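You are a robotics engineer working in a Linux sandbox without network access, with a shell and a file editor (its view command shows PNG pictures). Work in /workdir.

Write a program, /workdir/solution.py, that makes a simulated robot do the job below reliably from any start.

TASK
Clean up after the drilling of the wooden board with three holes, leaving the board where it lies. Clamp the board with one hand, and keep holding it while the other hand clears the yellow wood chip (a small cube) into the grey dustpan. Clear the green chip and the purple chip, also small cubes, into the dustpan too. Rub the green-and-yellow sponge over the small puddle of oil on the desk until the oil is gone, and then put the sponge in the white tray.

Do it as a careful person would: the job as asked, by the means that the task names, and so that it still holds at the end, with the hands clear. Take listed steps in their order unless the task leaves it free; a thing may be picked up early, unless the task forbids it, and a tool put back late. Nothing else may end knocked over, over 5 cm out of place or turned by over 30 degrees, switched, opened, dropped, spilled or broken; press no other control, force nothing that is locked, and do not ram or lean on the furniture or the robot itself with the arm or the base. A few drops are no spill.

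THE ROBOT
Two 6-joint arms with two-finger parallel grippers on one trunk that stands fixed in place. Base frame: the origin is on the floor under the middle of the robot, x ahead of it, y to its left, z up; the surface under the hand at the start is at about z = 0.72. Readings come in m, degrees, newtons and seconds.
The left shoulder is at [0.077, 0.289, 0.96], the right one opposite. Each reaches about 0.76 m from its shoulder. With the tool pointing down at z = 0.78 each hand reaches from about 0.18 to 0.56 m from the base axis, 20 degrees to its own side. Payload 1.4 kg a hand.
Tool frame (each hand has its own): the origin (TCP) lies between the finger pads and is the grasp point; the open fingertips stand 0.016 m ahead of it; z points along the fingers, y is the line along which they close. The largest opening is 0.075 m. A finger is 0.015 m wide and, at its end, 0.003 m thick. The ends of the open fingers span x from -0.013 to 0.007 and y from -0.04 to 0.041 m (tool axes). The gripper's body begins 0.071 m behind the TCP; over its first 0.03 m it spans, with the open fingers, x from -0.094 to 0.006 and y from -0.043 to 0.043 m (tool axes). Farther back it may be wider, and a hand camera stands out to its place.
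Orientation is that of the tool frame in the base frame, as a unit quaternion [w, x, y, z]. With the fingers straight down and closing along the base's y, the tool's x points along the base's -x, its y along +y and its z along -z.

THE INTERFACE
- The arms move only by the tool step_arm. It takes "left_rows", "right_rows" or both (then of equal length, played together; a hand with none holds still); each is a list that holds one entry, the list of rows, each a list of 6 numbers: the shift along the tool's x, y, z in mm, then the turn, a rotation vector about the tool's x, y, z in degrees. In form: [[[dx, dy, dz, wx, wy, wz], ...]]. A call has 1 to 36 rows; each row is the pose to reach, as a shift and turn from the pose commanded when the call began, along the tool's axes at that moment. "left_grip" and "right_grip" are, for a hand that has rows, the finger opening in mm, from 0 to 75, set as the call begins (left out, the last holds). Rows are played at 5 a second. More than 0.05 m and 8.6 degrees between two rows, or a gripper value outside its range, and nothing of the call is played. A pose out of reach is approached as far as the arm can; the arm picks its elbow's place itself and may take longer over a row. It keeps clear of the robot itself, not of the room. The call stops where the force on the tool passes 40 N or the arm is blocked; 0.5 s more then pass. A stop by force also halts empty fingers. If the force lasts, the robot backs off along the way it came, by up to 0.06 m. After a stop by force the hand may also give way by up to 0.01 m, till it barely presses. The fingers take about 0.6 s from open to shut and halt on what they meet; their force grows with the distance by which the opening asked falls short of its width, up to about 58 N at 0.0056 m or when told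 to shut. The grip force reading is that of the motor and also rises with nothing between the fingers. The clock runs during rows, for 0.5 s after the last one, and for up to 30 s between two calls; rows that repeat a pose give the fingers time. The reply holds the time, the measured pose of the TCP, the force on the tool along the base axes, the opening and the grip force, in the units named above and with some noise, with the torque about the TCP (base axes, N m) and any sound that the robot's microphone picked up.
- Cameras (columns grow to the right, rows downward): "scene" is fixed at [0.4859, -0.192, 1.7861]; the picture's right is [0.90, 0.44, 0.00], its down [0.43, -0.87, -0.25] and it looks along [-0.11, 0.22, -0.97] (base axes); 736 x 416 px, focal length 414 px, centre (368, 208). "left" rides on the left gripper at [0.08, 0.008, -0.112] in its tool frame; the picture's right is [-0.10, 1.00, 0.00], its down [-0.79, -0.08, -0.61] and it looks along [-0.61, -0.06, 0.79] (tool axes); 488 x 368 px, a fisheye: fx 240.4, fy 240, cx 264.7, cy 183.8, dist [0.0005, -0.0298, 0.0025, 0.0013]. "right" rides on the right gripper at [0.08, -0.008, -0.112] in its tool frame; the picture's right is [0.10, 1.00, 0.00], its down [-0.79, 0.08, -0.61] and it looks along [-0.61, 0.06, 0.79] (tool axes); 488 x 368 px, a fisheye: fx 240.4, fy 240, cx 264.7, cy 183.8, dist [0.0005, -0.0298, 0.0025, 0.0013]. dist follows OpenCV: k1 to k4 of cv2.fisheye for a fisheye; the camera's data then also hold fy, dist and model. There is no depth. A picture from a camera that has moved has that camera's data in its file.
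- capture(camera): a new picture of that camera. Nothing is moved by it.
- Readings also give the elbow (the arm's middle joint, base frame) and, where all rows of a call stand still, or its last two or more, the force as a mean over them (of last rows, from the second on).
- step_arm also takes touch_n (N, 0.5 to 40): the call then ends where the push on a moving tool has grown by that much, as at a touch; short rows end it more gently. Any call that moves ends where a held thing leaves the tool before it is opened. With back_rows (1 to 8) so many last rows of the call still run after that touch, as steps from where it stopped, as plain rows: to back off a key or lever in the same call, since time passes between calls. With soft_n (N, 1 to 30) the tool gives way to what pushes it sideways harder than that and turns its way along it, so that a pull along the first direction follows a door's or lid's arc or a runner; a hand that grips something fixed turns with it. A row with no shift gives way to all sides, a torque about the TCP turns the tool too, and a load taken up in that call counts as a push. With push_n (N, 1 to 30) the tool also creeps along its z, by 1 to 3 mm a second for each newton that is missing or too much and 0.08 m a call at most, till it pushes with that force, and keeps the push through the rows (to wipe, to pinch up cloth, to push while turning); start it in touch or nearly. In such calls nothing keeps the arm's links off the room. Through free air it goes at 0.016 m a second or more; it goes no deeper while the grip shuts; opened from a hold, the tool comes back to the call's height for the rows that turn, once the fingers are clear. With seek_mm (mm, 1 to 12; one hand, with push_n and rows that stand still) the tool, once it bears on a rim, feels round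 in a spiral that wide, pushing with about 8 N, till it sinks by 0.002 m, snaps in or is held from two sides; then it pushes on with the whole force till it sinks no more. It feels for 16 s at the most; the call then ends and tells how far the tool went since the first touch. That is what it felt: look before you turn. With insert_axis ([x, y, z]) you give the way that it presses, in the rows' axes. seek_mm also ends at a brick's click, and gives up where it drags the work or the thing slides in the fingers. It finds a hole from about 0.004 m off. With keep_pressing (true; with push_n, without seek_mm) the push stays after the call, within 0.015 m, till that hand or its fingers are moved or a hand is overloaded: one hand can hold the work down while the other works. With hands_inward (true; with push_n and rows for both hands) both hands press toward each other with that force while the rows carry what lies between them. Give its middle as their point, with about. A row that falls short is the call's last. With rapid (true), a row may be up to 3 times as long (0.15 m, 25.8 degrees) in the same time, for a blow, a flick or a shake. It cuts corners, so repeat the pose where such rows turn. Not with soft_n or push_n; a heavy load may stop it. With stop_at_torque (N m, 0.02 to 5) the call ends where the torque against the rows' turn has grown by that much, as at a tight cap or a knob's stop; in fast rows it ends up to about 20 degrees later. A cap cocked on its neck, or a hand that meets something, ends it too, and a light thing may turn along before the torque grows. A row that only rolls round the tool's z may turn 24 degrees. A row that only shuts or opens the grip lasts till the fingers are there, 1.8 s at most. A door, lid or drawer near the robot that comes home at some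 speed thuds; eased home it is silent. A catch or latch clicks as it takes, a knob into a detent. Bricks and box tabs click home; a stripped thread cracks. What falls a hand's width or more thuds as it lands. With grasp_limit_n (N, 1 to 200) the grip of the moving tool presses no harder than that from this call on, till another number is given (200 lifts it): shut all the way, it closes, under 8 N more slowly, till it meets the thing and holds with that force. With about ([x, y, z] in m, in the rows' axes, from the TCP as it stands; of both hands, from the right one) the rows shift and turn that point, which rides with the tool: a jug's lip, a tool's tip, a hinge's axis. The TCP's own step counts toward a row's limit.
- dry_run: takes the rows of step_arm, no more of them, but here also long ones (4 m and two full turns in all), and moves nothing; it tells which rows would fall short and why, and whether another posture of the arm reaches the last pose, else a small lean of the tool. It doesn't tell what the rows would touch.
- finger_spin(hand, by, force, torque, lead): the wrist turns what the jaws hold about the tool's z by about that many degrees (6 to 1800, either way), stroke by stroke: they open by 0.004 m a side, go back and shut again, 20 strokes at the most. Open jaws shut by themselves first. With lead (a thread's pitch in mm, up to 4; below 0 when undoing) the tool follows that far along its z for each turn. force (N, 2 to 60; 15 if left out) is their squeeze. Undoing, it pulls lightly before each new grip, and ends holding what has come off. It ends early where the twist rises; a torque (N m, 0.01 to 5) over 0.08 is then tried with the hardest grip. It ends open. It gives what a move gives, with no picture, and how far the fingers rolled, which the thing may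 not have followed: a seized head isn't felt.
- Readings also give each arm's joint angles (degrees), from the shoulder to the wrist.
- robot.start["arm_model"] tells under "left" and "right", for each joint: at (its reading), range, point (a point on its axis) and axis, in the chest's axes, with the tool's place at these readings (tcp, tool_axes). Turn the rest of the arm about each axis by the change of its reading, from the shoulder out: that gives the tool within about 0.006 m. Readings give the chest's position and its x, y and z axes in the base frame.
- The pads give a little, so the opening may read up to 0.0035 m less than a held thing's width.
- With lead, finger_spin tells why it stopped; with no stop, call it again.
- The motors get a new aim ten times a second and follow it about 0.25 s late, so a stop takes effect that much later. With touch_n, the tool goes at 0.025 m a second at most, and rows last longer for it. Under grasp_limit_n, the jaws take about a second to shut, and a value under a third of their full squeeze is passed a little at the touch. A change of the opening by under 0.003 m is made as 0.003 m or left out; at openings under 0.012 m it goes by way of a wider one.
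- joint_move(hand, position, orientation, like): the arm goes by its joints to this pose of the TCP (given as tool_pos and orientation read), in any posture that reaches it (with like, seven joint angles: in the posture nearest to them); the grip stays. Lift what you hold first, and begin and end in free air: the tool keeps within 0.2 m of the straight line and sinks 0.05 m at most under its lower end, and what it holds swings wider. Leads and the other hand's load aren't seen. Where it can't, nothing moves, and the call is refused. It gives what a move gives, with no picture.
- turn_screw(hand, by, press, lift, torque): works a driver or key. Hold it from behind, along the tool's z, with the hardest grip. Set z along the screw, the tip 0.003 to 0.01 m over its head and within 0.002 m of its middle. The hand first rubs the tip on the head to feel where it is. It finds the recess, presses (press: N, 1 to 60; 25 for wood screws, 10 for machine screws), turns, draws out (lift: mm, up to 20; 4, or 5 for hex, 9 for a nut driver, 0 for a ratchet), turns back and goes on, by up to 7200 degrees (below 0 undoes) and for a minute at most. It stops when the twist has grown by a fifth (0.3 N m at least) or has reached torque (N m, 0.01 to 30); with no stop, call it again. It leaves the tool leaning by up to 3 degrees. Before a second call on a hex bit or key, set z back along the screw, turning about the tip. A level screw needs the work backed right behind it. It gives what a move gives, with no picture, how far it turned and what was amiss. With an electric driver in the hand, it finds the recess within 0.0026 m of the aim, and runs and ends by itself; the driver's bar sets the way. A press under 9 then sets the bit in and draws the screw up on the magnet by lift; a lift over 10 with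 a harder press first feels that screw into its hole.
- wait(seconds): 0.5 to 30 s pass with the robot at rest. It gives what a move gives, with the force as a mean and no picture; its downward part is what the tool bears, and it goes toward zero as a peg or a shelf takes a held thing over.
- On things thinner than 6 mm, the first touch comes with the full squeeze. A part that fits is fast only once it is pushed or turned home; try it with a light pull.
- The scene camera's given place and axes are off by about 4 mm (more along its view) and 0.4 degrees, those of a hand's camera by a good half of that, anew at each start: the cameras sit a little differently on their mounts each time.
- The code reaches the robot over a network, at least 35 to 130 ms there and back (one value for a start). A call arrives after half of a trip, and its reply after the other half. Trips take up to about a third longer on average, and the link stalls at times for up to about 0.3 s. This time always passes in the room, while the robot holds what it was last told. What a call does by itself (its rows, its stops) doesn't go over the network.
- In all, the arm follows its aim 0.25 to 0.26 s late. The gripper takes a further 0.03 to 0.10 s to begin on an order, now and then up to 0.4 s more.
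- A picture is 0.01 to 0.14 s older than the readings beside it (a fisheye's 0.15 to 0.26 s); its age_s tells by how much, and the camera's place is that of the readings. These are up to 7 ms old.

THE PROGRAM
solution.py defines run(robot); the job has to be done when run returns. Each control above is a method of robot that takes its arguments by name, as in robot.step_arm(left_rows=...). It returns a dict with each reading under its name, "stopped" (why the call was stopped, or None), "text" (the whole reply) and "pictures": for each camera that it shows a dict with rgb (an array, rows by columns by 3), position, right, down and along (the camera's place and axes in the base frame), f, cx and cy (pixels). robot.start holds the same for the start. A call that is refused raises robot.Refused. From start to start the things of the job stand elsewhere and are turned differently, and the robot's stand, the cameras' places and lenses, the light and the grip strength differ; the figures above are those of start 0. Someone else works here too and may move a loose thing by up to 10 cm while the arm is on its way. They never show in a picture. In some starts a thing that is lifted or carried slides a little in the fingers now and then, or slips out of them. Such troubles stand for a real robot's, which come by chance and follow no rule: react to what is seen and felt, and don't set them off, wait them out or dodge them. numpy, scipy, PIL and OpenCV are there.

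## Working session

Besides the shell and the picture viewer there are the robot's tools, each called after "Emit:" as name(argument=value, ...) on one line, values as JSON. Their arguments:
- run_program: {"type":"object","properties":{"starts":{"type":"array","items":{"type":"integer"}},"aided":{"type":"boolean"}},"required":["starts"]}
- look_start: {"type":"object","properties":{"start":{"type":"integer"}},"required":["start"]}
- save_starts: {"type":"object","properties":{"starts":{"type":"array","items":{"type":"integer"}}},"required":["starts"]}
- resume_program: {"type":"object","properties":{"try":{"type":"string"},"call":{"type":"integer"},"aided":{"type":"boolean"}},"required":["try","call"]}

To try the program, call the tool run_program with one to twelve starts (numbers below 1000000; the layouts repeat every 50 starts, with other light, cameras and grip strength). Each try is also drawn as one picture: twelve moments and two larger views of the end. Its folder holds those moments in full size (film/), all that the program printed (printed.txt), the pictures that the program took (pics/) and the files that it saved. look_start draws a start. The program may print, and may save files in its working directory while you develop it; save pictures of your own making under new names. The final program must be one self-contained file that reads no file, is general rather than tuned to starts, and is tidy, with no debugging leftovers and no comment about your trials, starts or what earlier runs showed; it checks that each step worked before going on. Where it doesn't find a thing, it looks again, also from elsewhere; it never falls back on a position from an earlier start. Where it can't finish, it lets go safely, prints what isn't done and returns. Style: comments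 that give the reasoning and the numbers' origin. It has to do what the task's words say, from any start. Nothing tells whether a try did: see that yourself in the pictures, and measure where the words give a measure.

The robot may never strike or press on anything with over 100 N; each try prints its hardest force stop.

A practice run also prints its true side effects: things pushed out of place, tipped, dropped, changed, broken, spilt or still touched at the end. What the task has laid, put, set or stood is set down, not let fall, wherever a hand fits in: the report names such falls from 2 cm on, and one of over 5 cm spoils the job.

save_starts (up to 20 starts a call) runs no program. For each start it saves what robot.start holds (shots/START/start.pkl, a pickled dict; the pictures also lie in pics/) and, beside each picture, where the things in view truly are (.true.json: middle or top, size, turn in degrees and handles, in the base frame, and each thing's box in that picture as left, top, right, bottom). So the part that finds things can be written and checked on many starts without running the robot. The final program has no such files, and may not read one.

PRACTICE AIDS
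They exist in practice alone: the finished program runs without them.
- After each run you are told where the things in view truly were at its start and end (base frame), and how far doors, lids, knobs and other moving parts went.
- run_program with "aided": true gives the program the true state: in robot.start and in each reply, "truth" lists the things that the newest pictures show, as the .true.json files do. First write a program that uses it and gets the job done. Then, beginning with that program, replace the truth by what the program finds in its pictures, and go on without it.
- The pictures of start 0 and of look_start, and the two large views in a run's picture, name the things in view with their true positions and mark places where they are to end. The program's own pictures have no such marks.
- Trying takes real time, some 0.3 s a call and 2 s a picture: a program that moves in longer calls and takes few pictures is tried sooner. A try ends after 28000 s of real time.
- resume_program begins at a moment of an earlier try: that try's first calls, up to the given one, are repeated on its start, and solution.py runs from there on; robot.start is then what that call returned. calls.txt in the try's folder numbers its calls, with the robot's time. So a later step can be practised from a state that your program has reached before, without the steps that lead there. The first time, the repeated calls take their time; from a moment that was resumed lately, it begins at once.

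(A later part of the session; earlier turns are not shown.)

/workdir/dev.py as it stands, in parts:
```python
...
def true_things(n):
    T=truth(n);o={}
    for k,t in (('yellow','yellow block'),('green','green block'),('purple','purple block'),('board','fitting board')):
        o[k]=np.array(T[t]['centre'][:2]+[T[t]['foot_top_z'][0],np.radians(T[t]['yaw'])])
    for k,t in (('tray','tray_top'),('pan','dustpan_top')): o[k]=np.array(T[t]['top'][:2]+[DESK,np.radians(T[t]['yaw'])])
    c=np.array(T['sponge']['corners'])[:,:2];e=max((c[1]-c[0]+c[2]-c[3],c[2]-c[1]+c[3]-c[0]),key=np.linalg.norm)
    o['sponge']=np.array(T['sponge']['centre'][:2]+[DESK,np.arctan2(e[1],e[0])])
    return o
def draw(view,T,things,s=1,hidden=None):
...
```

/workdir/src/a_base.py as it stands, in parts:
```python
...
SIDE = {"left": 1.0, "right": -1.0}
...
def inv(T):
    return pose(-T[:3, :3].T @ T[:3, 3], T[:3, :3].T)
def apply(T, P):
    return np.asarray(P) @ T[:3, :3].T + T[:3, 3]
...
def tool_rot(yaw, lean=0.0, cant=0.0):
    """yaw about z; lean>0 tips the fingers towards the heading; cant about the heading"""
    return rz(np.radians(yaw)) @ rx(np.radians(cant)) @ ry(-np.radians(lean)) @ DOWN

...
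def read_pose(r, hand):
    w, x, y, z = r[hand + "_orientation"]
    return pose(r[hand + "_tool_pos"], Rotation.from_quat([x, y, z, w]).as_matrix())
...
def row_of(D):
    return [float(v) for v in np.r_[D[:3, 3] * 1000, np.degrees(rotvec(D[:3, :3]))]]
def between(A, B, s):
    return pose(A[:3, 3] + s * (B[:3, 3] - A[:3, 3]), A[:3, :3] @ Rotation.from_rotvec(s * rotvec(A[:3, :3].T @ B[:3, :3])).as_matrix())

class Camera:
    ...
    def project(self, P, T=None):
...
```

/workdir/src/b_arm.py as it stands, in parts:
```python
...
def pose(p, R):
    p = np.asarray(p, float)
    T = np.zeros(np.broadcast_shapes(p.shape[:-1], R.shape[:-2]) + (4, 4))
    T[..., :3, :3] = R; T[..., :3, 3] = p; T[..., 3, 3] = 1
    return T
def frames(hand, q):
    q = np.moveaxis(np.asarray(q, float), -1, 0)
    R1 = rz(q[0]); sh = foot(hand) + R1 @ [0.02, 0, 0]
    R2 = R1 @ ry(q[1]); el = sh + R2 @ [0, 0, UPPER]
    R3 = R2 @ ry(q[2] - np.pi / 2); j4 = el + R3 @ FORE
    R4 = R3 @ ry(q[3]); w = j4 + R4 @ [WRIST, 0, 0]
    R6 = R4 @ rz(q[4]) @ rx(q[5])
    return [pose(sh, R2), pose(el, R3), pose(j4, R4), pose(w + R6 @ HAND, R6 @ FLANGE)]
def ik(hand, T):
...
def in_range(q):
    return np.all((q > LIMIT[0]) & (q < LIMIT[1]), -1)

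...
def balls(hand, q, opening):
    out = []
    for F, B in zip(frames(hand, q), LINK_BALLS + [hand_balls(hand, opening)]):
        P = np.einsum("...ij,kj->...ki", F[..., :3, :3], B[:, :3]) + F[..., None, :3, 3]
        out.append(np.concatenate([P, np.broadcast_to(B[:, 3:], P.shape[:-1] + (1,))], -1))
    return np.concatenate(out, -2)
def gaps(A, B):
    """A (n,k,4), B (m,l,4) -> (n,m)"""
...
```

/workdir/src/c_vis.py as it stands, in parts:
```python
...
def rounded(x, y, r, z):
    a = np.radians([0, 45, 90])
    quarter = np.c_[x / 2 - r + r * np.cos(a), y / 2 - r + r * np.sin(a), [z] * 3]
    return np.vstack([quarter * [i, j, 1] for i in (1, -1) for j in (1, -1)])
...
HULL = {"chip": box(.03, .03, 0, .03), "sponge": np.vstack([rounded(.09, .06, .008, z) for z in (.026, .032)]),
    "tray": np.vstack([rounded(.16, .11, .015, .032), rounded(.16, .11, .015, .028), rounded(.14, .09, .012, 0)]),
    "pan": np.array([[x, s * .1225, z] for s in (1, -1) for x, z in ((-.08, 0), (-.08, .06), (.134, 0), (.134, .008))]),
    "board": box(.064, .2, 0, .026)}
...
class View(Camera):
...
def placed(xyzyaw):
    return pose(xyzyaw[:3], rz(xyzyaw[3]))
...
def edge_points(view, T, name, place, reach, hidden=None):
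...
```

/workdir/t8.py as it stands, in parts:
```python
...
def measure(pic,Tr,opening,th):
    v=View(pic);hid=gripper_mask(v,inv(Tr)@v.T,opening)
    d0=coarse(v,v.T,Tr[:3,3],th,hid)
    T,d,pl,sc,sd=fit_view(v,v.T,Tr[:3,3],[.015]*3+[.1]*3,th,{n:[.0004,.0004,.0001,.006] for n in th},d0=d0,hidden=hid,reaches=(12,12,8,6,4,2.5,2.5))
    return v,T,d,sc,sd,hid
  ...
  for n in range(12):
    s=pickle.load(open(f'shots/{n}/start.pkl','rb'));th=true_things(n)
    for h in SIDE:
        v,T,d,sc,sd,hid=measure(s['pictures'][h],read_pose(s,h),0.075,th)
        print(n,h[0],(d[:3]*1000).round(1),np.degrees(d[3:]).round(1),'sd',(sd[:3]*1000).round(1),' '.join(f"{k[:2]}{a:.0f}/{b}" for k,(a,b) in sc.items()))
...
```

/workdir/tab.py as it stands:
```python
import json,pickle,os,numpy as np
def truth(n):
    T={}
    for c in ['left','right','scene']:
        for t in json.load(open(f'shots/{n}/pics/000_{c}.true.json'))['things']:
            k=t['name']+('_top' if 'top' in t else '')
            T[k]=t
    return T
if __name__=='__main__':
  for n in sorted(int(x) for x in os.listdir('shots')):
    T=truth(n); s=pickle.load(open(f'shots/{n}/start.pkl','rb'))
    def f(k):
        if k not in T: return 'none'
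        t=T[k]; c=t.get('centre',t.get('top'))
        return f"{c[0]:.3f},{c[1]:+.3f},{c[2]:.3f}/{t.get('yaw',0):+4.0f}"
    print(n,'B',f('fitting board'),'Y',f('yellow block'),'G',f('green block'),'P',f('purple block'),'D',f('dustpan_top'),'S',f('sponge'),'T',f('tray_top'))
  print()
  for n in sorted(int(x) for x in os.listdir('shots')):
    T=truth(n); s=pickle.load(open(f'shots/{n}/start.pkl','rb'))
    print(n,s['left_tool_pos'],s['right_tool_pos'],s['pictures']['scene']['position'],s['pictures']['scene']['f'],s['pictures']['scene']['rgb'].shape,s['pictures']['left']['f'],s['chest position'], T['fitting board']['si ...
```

View /workdir/v/a.png

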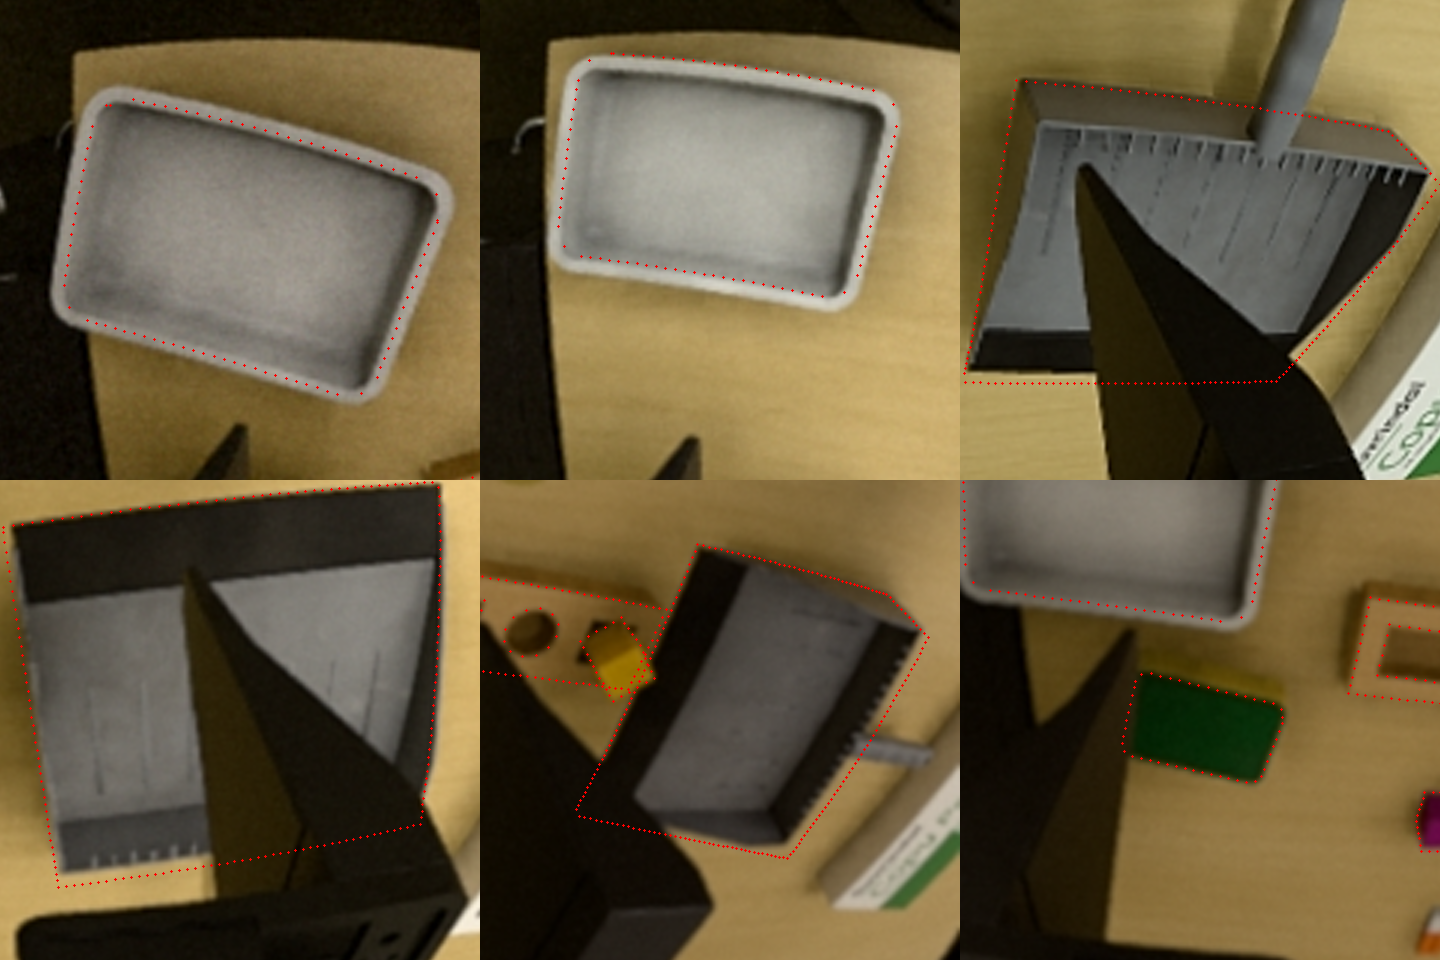

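```bash
cd /workdir; cat > t10.py <<'E'
__name__='x'
exec(open('t8.py').read())
def setp(p):
    HULL['tray']=np.vstack([rounded(p[0],p[1],p[2],p[3]),rounded(p[0],p[1],p[2],p[3]-p[4]),rounded(p[5],p[5]-.05,.012,0)])
    HULL['pan']=np.array([[x,s*p[6],z] for s in(1,-1) for x,z in((p[7],0),(p[8],p[9]),(p[10],0),(p[10],p[11]),(p[12],p[13]))])
    HULL['sponge']=np.vstack([rounded(p[14],p[15],p[16],z) for z in(p[17],.032)])
p=np.array([.172,.122,.018,.032,.004,.155, .121,-.08,-.08,.055,.132,.003,.02,.04, .09,.06,.008,.026])
data=[]
for n in range(0,50,2):
    s=pickle.load(open(f'shots/{n}/start.pkl','rb'));th=true_things(n)
    for h in SIDE: data.append((s['pictures'][h],read_pose(s,h),th,n,h))
for it in range(4):
    setp(p);F=[measure(a,b,0.075,c) for a,b,c,_,_ in data]
    def cost(name):
        c=0;w=0
        for (v,T,d,sc,sd,hid),dd in zip(F,data):
            P,uv,N,wt=edge_points(v,T,name,dd[2][name],2.5,hid)
            if len(P)==0: continue
            r=((v.project(apply(placed(dd[2][name]),P),T)-uv)*N).sum(1); c+=(wt*np.exp(-r*r/2)).sum(); w+=len(P)
        return c/w
    for i in range(len(p)):
        name='tray' if i<6 else 'pan' if i<14 else 'sponge'
        best=[]
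        for dl in np.array([-2,-1,0,1,2])*(0.001 if i not in(12,) else 0.008):
            q=p.copy();q[i]+=dl;setp(q);best.append((cost(name),dl))
        p[i]+=max(best)[1]
    setp(p);print(p,[round(cost(n),3) for n in('tray','pan','sponge','green','purple','yellow','board')],flush=True)
D=np.array([np.r_[f[2][:3]*1000,np.degrees(f[2][3:])] for f in F])
print(D[:16].round(1)); print(D[0::2].mean(0),D[0::2].std(0));print(D[1::2].mean(0),D[1::2].std(0))
E
time python3 t10.py
```

```text
[ 0.171  0.12   0.016  0.032  0.002  0.153  0.121 -0.081 -0.079  0.053  0.132  0.003  0.012  0.041  0.092  0.062  0.007  0.026] [np.float64(0.742), np.float64(0.774), np.float64(0.828), np.float64(0.822), np.float64(0.787), np.float64(0.667), np.float64(0.921)]
[ 0.17   0.12   0.016  0.032  0.001  0.151  0.121 -0.082 -0.079  0.052  0.132  0.002  0.004  0.042  0.093  0.063  0.008  0.026] [np.float64(0.825), np.float64(0.796), np.float64(0.866), np.float64(0.835), np.float64(0.801), np.float64(0.667), np.float64(0.922)]
[ 0.17   0.119  0.015  0.032  0.001  0.149  0.121 -0.082 -0.08   0.051  0.132  0.002 -0.004  0.043  0.093  0.063  0.007  0.026] [np.float64(0.865), np.float64(0.819), np.float64(0.873), np.float64(0.842), np.float64(0.817), np.float64(0.661), np.float64(0.929)]
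[ 0.169  0.119  0.015  0.032  0.001  0.147  0.121 -0.082 -0.08   0.051  0.132  0.002 -0.004  0.043  0.093  0.063  0.007  0.026] [np.float64(0.885), np.float64(0.825), np.float64(0.875), np.float64(0.839), np.float64(0.814), np.float64(0.659), np.float64(0.932)]
[[ 0.5 -1.8 -0.1  0.6 -2.   1.2]
 [-3.2 -1.   4.9 -0.3 -0.  -0. ]
 [-2.7  0.5  0.5 -1.2 -0.9 -1.4]
 [-1.5  1.4  4.4 -0.3  2.1  2.3]
 [-3.6  1.   1.7 -0.8 -0.2  1.7]
 [-0.1  0.1  4.2  0.  -0.4  1.3]
 [-0.5 16.6 -1.1  1.9  3.3  2.1]
 [ 2.4 -2.7  3.2 -0.7  3.7  0.1]
 [ 6.   4.8 -2.9  1.7 -0.   0.7]
 [-1.9  3.7  1.6 -0.2 -2.3  2.1]
 [-1.5  2.8 -1.5 -1.   0.9  1.1]
 [-2.9 -0.6  6.6  1.1 -2.4  0.4]
 [ 4.1  7.  -2.   2.8 -1.3  1.9]
 [-1.5  1.3  4.3  1.9 -0.3 -0.1]
 [ 0.4  1.6  0.2  0.5 -0.8  0.2]
 [ 0.7 -6.5  4.2 -0.9  2.2  1.1]]
[ 0.271  4.208 -0.776  0.868  0.035  0.435] [3.417 6.588 2.732 1.799 2.233 1.522]
[-0.882  1.089  2.558  0.415 -0.514  0.744] [2.003 3.964 2.187 1.317 2.668 2.06 ]
real	1m5.288s
user	1m4.048s
sys	0m0.794s
```

```bash
cd /workdir
cat > exp3.py <<'E'
import pickle,re
def run(robot):
    cmd={h:read_pose(robot.start,h) for h in SIDE}
    park={h:pose([0.28,0.45*SIDE[h],0.98],tool_rot(20*SIDE[h])) for h in SIDE}
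    kw={}
    for h in SIDE:
        kw[h+'_rows']=[[row_of(inv(cmd[h])@between(cmd[h],park[h],(i+1)/14)) for i in range(14)]]
    robot.step_arm(left_grip=50,right_grip=20,**kw); cmd=park
    qp={h:ik(h,park[h]) for h in SIDE}
    rng=np.random.default_rng(0);log=[]
    fk=lambda h,q:frames(h,q)[-1]
    while len(log)<400:
        Tr=pose([rng.uniform(.42,.62),rng.uniform(-.12,.08),0.755],tool_rot(rng.uniform(-90,130),rng.uniform(-30,50)))
        Tl=pose(Tr[:3,3]+[rng.uniform(-.12,.08),rng.uniform(-.15,.06),rng.uniform(0,.1)],tool_rot(rng.uniform(-140,40),rng.uniform(-30,55)))
        T0=pose(Tl[:3,3]+[rng.uniform(-.15,.05),rng.uniform(0,.2),rng.uniform(0,.2)],Tl[:3,:3])
        qr,ql,q0=ik('right',Tr),ik('left',Tl),ik('left',T0)
        if not(in_range(qr) and in_range(ql) and in_range(q0)): continue
        Br=balls('right',qr[None],0.02)
        Q=np.linspace(qp['left'],q0,20)
        if gaps(balls('left',Q,0.05),Br).min()<0.06: continue
        Q=np.linspace(q0,ql,120); g=gaps(balls('left',Q,0.05),Br)[:,0]
        if g.min()>-0.015: continue
        i0=np.argmax(g<0.05);i1=np.argmax(g<max(-0.03,g.min()+1e-4))
        Q=np.vstack([np.tile(qp['left'],(4,1)),np.linspace(qp['left'],q0,5)[1:],np.linspace(q0,Q[i0],3)[1:],np.linspace(Q[i0],Q[i1],26)])
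        QR=np.vstack([np.linspace(qp['right'],qr,5)[1:],np.tile(qr,(32,1))])
        try: r=robot.dry_run(left_rows=[[row_of(inv(cmd['left'])@fk('left',q)) for q in Q]],right_rows=[[row_of(inv(cmd['right'])@fk('right',q)) for q in QR]])
        except robot.Refused as e: print(e); continue
        log.append((Q,qr,r['text']))
    pickle.dump(log,open('log.pkl','wb'))
    # the robot's own body
    for y in (0.0,0.1,0.2):
      for z in (0.75,0.8,0.85):
        P=[pose([0.35,y,z],tool_rot(0))]+[pose([0.3-0.005*i,y,z],tool_rot(0)) for i in range(34)]
        print(y,z,robot.dry_run(left_rows=[[row_of(inv(cmd['left'])@T) for T in P]])['text'][25:][:30], re.findall(r'\(row.*?;',robot.dry_run(left_rows=[[row_of(inv(cmd['left'])@T) for T in P]])['text'])[:1])
E
cat src/a_base.py src/b_arm.py exp3.py > solution.py
```

```text
(no output)
```

Emit:
run_program(starts=[0])

```text
start 0: the program ran to its end; ended at 69 s after 419 calls; force stops 0; side effects: none; picture: runs/006_start0/film.png
truly, at the start (base frame, m): fitting board middle [0.551, -0.111, 0.733], turned 114.0 degrees; yellow block middle [0.615, -0.082, 0.761], turned 159.0 degrees; dustpan top [0.487, 0.274, 0.725], turned -8.0 degrees; green block middle [0.287, 0.014, 0.735], turned 118.0 degrees; purple block middle [0.643, 0.032, 0.735], turned 80.0 degrees; sponge middle [0.528, -0.28, 0.736]; tray top [0.348, -0.279, 0.724], turned 75.0 degrees; sorting tray middle [0.348, -0.279, 0.736], turned 75.0 degrees; dustpan middle [0.45, 0.279, 0.752], turned -8.0 degrees
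truly, at the end (base frame, m): fitting board middle [0.551, -0.111, 0.733], turned 114.0 degrees; yellow block middle [0.615, -0.082, 0.761], turned 159.0 degrees; dustpan top [0.487, 0.274, 0.725], turned -8.0 degrees; green block middle [0.287, 0.014, 0.735], turned 118.0 degrees; purple block middle [0.643, 0.032, 0.735], turned 80.0 degrees; sponge middle [0.528, -0.28, 0.736]; tray top [0.348, -0.279, 0.724], turned 75.0 degrees; sorting tray middle [0.348, -0.279, 0.736], turned 75.0 degrees; USB cable middle [0.311, 0.66, 0.722]; USB cable connector middle [0.316, 0.67, 0.723], turned 0.0 degrees; dustpan middle [0.45, 0.279, 0.752], turned -8.0 degrees; ream of paper middle [0.62, 0.57, 0.746], turned 170.0 degrees
0.0 0.75 t: row 12, 13, 14, 15, 16, 17, ["(row 12: the arm would meet the robot's body;"]
0.0 0.8 t: row 29, 30, 31, 32, 33, 34, ["(row 29: the arm would meet the robot's body;"]
0.0 0.85 t: row 29, 30, 31, 32, 33, 34, ["(row 29: the arm would meet the robot's body;"]
0.1 0.75 t: row 12, 13, 14, 15, 16, 17, ["(row 12: the arm would meet the robot's body;"]
0.1 0.8 t: row 29, 30, 31, 32, 33, 34, ["(row 29: the arm would meet the robot's body;"]
0.1 0.85 t: row 29, 30, 31, 32, 33, 34, ["(row 29: the arm would meet the robot's body;"]
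0.2 0.75 t: row 12, 13, 14, 15, 16, 17, ["(row 12: the arm would meet the robot's body;"]
0.2 0.8 t: row 29, 30, 31, 32, 33, 34, ["(row 29: the arm would meet the robot's body;"]
0.2 0.85 t: row 29, 30, 31, 32, 33, 34, ["(row 29: the arm would meet the robot's body;"]
```

```bash
cd /workdir; cat > t11.py <<'E'
for f in ('src/a_base.py','src/b_arm.py'): exec(open(f).read())
import pickle,re,collections
log=pickle.load(open('runs/006_start0/log.pkl','rb'))
names=['up']*3+['elbow']*2+['fore']*5+['j4','brk','j5']+(['tip']*3+['fin']*6+['fbase']*4)*2+['body']*9+['motor']*4+['crank']+['stalk']*4+['cam']
res=collections.defaultdict(list);other=collections.Counter()
for Q,qr,t in log:
    m=re.search(r'left hand would fall short: row (\d+).*?\(row \d+: ([^;]*);',t)
    Br=balls('right',qr,0.02)
    if not m: k=35;other['none']+=1
    elif 'other arm' not in m[2] or 'right hand' in t: other[m[2]]+=1;continue
    else: k=int(m[1])-1
    Bl=balls('left',Q[k],0.05)
    D=np.linalg.norm(Bl[:,None,:3]-Br[None,:,:3],axis=-1)-Bl[:,3:]-Br[:,3]
    i,j=np.unravel_index(D.argmin(),D.shape)
    res[tuple(sorted((names[i],names[j])))].append(round(D.min()*1000)-(0 if m else 100))
print(other)
al=np.concatenate(list(res.values()));print(np.percentile(al,[1,10,50,90,97,100]))
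for k,v in sorted(res.items(),key=lambda kv:-max(kv[1])): print(k,sorted(v)[::-1][:12],len(v))
E
python3 t11.py | head -40; ls runs/006_start0/pics
```

```text
Counter({'none': 66, "the arm would meet the robot's body": 1})
[-127.02 -120.2    -5.      5.     10.     35.  ]
('elbow', 'fbase') [35] 1
('elbow', 'j5') [31, 9] 2
('fore', 'j5') [30, 19, 15, 7, 7, 5, 5, 5, 4, 4, 3, 3] 43
('fbase', 'fore') [27, 5, 2, -1, -2, -3, -4, -4, -5, -6, -6, -6] 16
('fbase', 'j4') [12, 9, 7, 7, 7, 6, 6, 6, 5, 5, 4, 4] 37
('fbase', 'j5') [11, 11, 6, 6, 6, 3, 3, 3, 2, 2, 1, 1] 45
('j4', 'j5') [11, 10, 10, 10, 9, 9, 8, 8, 8, 7, 5, 4] 22
('body', 'j4') [10, 7, 3, 2] 4
('brk', 'fbase') [8, 7, 4, 4, 1, 1, 0, 0, -1, -1, -2, -2] 14
('body', 'j5') [8, 3, 2, -6, -6, -9, -11, -12, -13] 9
('j5', 'j5') [7, 3, 2, 0, -1, -2, -2, -2, -5] 9
('j4', 'tip') [7] 1
('fin', 'j5') [4, 4, 1, 1, 0, -1, -1, -1, -2, -3, -3, -4] 20
('body', 'fin') [4, -6, -7, -12, -12, -15, -16, -18, -22, -22, -24, -115] 25
('fin', 'j4') [4, 3] 2
('body', 'tip') [3, -3, -7, -12, -12, -14, -18, -18, -19, -117, -123] 11
('body', 'fbase') [3, -8, -13, -14, -15, -16, -17, -20, -20, -21, -115, -116] 24
('body', 'cam') [1, -15, -20, -23, -122, -124, -125, -125] 8
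('fin', 'fore') [1] 1
('crank', 'fbase') [1, -11, -15, -15, -25, -123, -124] 7
('cam', 'j5') [1] 1
('motor', 'tip') [0] 1
('fbase', 'motor') [-1, -2, -5, -5, -6, -7, -7, -8, -8, -9, -9, -15] 17
('j5', 'tip') [-2, -3, -4, -5, -6, -8, -8, -8, -10] 9
('body', 'body') [-3, -19, -119, -126, -126, -127, -128] 7
('cam', 'fin') [-5, -7, -10, -117, -123] 5
('fbase', 'tip') [-6, -7, -10, -13, -19, -115, -116] 7
('j5', 'stalk') [-6, -6, -12] 3
('cam', 'motor') [-7, -124, -124] 3
('stalk', 'tip') [-7] 1
('crank', 'tip') [-7, -11, -16, -19] 4
('fbase', 'fin') [-9, -16, -18, -119, -119, -120, -124] 7
('fbase', 'stalk') [-9, -116] 2
('crank', 'j5') [-9] 1
('crank', 'fin') [-10, -23, -122] 3
('cam', 'stalk') [-10] 1
('cam', 'tip') [-11, -13] 2
('cam', 'fbase') [-11, -120, -121, -124, -125, -126] 6
000_left.json
000_left.png
000_right.json
000_right.png
000_scene.json
000_scene.png
```

```bash
cd /workdir
cat > exp4.py <<'E'
import pickle
def run(robot):
    cmd={h:read_pose(robot.start,h) for h in SIDE}
    park={h:pose([0.27,0.47*SIDE[h],0.98],tool_rot(20*SIDE[h])) for h in SIDE}
    kw={}
    for h in SIDE:
        kw[h+'_rows']=[[row_of(inv(cmd[h])@between(cmd[h],park[h],(i+1)/14)) for i in range(14)]]
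    r=robot.step_arm(**kw)
    pickle.dump((r,robot.capture(camera='scene')['pictures']['scene']),open('log.pkl','wb'))
E
cat src/a_base.py src/b_arm.py exp4.py > solution.py
```

```text
(no output)
```

Emit:
run_program(starts=[1,2,6,9,15,23])

```text
start 1: the program ran to its end; ended at 4 s after 2 calls; force stops 0; side effects: none; picture: runs/007_start1/film.png
truly, at the start (base frame, m): fitting board middle [0.48, 0.01, 0.733], turned 180.0 degrees; yellow block middle [0.48, 0.08, 0.761], turned -135.0 degrees; dustpan top [0.525, 0.286, 0.725], turned -164.0 degrees; green block middle [0.387, 0.086, 0.735], turned 26.0 degrees; purple block middle [0.548, 0.071, 0.735], turned -125.0 degrees; sponge middle [0.593, -0.066, 0.736]; tray top [0.309, -0.205, 0.724], turned -94.0 degrees; sorting tray middle [0.309, -0.205, 0.736], turned -94.0 degrees; dustpan middle [0.562, 0.297, 0.752], turned -164.0 degrees
truly, at the end (base frame, m): fitting board middle [0.48, 0.01, 0.733], turned 180.0 degrees; yellow block middle [0.48, 0.08, 0.761], turned -135.0 degrees; dustpan top [0.525, 0.286, 0.725], turned -164.0 degrees; green block middle [0.387, 0.086, 0.735], turned 26.0 degrees; purple block middle [0.548, 0.071, 0.735], turned -125.0 degrees; sponge middle [0.593, -0.066, 0.736]; tray top [0.309, -0.205, 0.724], turned -94.0 degrees; USB cable middle [0.311, 0.71, 0.722]; sorting tray middle [0.309, -0.205, 0.736], turned -94.0 degrees; USB cable connector middle [0.316, 0.72, 0.723], turned 0.0 degrees; USB cable connector middle [0.257, 0.768, 0.723], turned 180.0 degrees; dustpan middle [0.562, 0.297, 0.752], turned -164.0 degrees; ream of paper middle [0.62, 0.62, 0.746], turned 170.0 degrees

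start 2: the program ran to its end; ended at 3 s after 2 calls; force stops 0; side effects: none; picture: runs/007_start2/film.png
truly, at the start (base frame, m): fitting board middle [0.499, -0.118, 0.733], turned -28.0 degrees; yellow block middle [0.466, -0.18, 0.761], turned 17.0 degrees; dustpan top [0.611, 0.159, 0.725], turned 0.0 degrees; green block middle [0.303, -0.041, 0.735], turned -114.0 degrees; purple block middle [0.606, -0.088, 0.735], turned 68.0 degrees; sponge middle [0.57, -0.378, 0.736]; tray top [0.334, -0.315, 0.724], turned 91.0 degrees; sorting tray middle [0.334, -0.315, 0.736], turned 91.0 degrees; dustpan middle [0.573, 0.158, 0.752], turned 0.0 degrees
truly, at the end (base frame, m): fitting board middle [0.499, -0.118, 0.733], turned -28.0 degrees; yellow block middle [0.466, -0.18, 0.761], turned 17.0 degrees; dustpan top [0.611, 0.159, 0.725], turned 0.0 degrees; green block middle [0.303, -0.041, 0.735], turned -114.0 degrees; purple block middle [0.606, -0.088, 0.735], turned 68.0 degrees; sponge middle [0.57, -0.378, 0.736]; tray top [0.334, -0.315, 0.724], turned 91.0 degrees; sorting tray middle [0.334, -0.315, 0.736], turned 91.0 degrees; USB cable middle [0.311, 0.61, 0.722]; USB cable connector middle [0.316, 0.62, 0.723], turned 0.0 degrees; USB cable connector middle [0.257, 0.668, 0.723], turned 180.0 degrees; ream of paper middle [0.62, 0.52, 0.746], turned 170.0 degrees

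start 6: the program ran to its end; ended at 4 s after 2 calls; force stops 0; side effects: none; picture: runs/007_start6/film.png
truly, at the start (base frame, m): fitting board middle [0.484, -0.173, 0.733], turned -17.0 degrees; yellow block middle [0.463, -0.24, 0.761], turned 28.0 degrees; dustpan top [0.515, 0.22, 0.725], turned -175.0 degrees; green block middle [0.45, 0.034, 0.735], turned 125.0 degrees; purple block middle [0.556, 0.041, 0.735], turned 91.0 degrees; sponge middle [0.487, -0.327, 0.736]; tray top [0.332, -0.264, 0.724], turned 77.0 degrees; sorting tray middle [0.332, -0.264, 0.736], turned 77.0 degrees; dustpan middle [0.553, 0.224, 0.752], turned -175.0 degrees
truly, at the end (base frame, m): fitting board middle [0.484, -0.173, 0.733], turned -17.0 degrees; yellow block middle [0.463, -0.24, 0.761], turned 28.0 degrees; dustpan top [0.515, 0.22, 0.725], turned -175.0 degrees; green block middle [0.45, 0.034, 0.735], turned 125.0 degrees; purple block middle [0.556, 0.041, 0.735], turned 91.0 degrees; sponge middle [0.487, -0.327, 0.736]; tray top [0.332, -0.264, 0.724], turned 77.0 degrees; sorting tray middle [0.332, -0.264, 0.736], turned 77.0 degrees; USB cable middle [0.311, 0.66, 0.722]; USB cable connector middle [0.316, 0.67, 0.723], turned 0.0 degrees; dustpan middle [0.553, 0.224, 0.752], turned -175.0 degrees; ream of paper middle [0.62, 0.57, 0.746], turned 170.0 degrees

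start 9: the program ran to its end; ended at 4 s after 2 calls; force stops 0; side effects: none; picture: runs/007_start9/film.png
truly, at the start (base frame, m): fitting board middle [0.471, -0.027, 0.733], turned -175.0 degrees; yellow block middle [0.464, 0.042, 0.761], turned -130.0 degrees; dustpan top [0.444, 0.229, 0.725], turned -175.0 degrees; green block middle [0.359, 0.028, 0.735], turned -122.0 degrees; purple block middle [0.608, -0.009, 0.735], turned 25.0 degrees; sponge middle [0.558, -0.206, 0.736]; tray top [0.282, -0.241, 0.724], turned 41.0 degrees; sorting tray middle [0.282, -0.241, 0.736], turned 41.0 degrees; dustpan middle [0.482, 0.232, 0.752], turned -175.0 degrees
truly, at the end (base frame, m): fitting board middle [0.471, -0.027, 0.733], turned -175.0 degrees; yellow block middle [0.464, 0.042, 0.761], turned -130.0 degrees; dustpan top [0.444, 0.229, 0.725], turned -175.0 degrees; green block middle [0.359, 0.028, 0.735], turned -122.0 degrees; purple block middle [0.608, -0.009, 0.735], turned 25.0 degrees; sponge middle [0.558, -0.206, 0.736]; tray top [0.282, -0.241, 0.724], turned 41.0 degrees; USB cable middle [0.261, 0.66, 0.722]; USB cable connector middle [0.266, 0.67, 0.723], turned 0.0 degrees; sorting tray middle [0.282, -0.241, 0.736], turned 41.0 degrees; USB cable connector middle [0.207, 0.718, 0.723], turned 180.0 degrees; dustpan middle [0.482, 0.232, 0.752], turned -175.0 degrees; ream of paper middle [0.57, 0.57, 0.746], turned 170.0 degrees

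start 15: the program ran to its end; ended at 4 s after 2 calls; force stops 0; side effects: none; picture: runs/007_start15/film.png
truly, at the start (base frame, m): fitting board middle [0.449, -0.043, 0.733], turned -176.0 degrees; yellow block middle [0.444, 0.027, 0.761], turned -131.0 degrees; dustpan top [0.379, 0.223, 0.725], turned 175.0 degrees; green block middle [0.332, 0.031, 0.735], turned 94.0 degrees; purple block middle [0.553, -0.016, 0.735], turned 8.0 degrees; sponge middle [0.513, -0.224, 0.736]; tray top [0.311, -0.234, 0.724], turned 86.0 degrees; dustpan middle [0.417, 0.22, 0.752], turned 175.0 degrees; sorting tray middle [0.311, -0.234, 0.736], turned 86.0 degrees
truly, at the end (base frame, m): fitting board middle [0.449, -0.043, 0.733], turned -176.0 degrees; yellow block middle [0.444, 0.027, 0.761], turned -131.0 degrees; dustpan top [0.379, 0.223, 0.725], turned 175.0 degrees; green block middle [0.332, 0.031, 0.735], turned 94.0 degrees; purple block middle [0.553, -0.016, 0.735], turned 8.0 degrees; sponge middle [0.513, -0.224, 0.736]; tray top [0.311, -0.234, 0.724], turned 86.0 degrees; USB cable middle [0.261, 0.66, 0.722]; USB cable connector middle [0.266, 0.67, 0.723], turned 0.0 degrees; sorting tray middle [0.311, -0.234, 0.736], turned 86.0 degrees; dustpan middle [0.417, 0.22, 0.752], turned 175.0 degrees; ream of paper middle [0.57, 0.57, 0.746], turned 170.0 degrees

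start 23: the program ran to its end; ended at 4 s after 2 calls; force stops 0; side effects: none; picture: runs/007_start23/film.png
truly, at the start (base frame, m): fitting board middle [0.505, -0.07, 0.733], turned 89.0 degrees; yellow block middle [0.575, -0.072, 0.761], turned 134.0 degrees; dustpan top [0.381, 0.282, 0.725], turned 179.0 degrees; green block middle [0.297, 0.095, 0.735], turned 179.0 degrees; purple block middle [0.564, 0.054, 0.735], turned -9.0 degrees; sponge middle [0.452, -0.317, 0.736]; tray top [0.301, -0.288, 0.724], turned 100.0 degrees; sorting tray middle [0.301, -0.288, 0.736], turned 100.0 degrees; dustpan middle [0.419, 0.282, 0.752], turned 179.0 degrees; eraser middle [0.7, -0.05, 0.726], turned 180.0 degrees
truly, at the end (base frame, m): fitting board middle [0.505, -0.07, 0.733], turned 89.0 degrees; yellow block middle [0.575, -0.072, 0.761], turned 134.0 degrees; dustpan top [0.381, 0.282, 0.725], turned 179.0 degrees; green block middle [0.297, 0.095, 0.735], turned 179.0 degrees; purple block middle [0.564, 0.054, 0.735], turned -9.0 degrees; sponge middle [0.452, -0.317, 0.736]; tray top [0.301, -0.288, 0.724], turned 100.0 degrees; sorting tray middle [0.301, -0.288, 0.736], turned 100.0 degrees; USB cable middle [0.261, 0.66, 0.722]; dustpan middle [0.419, 0.282, 0.752], turned 179.0 degrees; ream of paper middle [0.57, 0.57, 0.746], turned 170.0 degrees
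```

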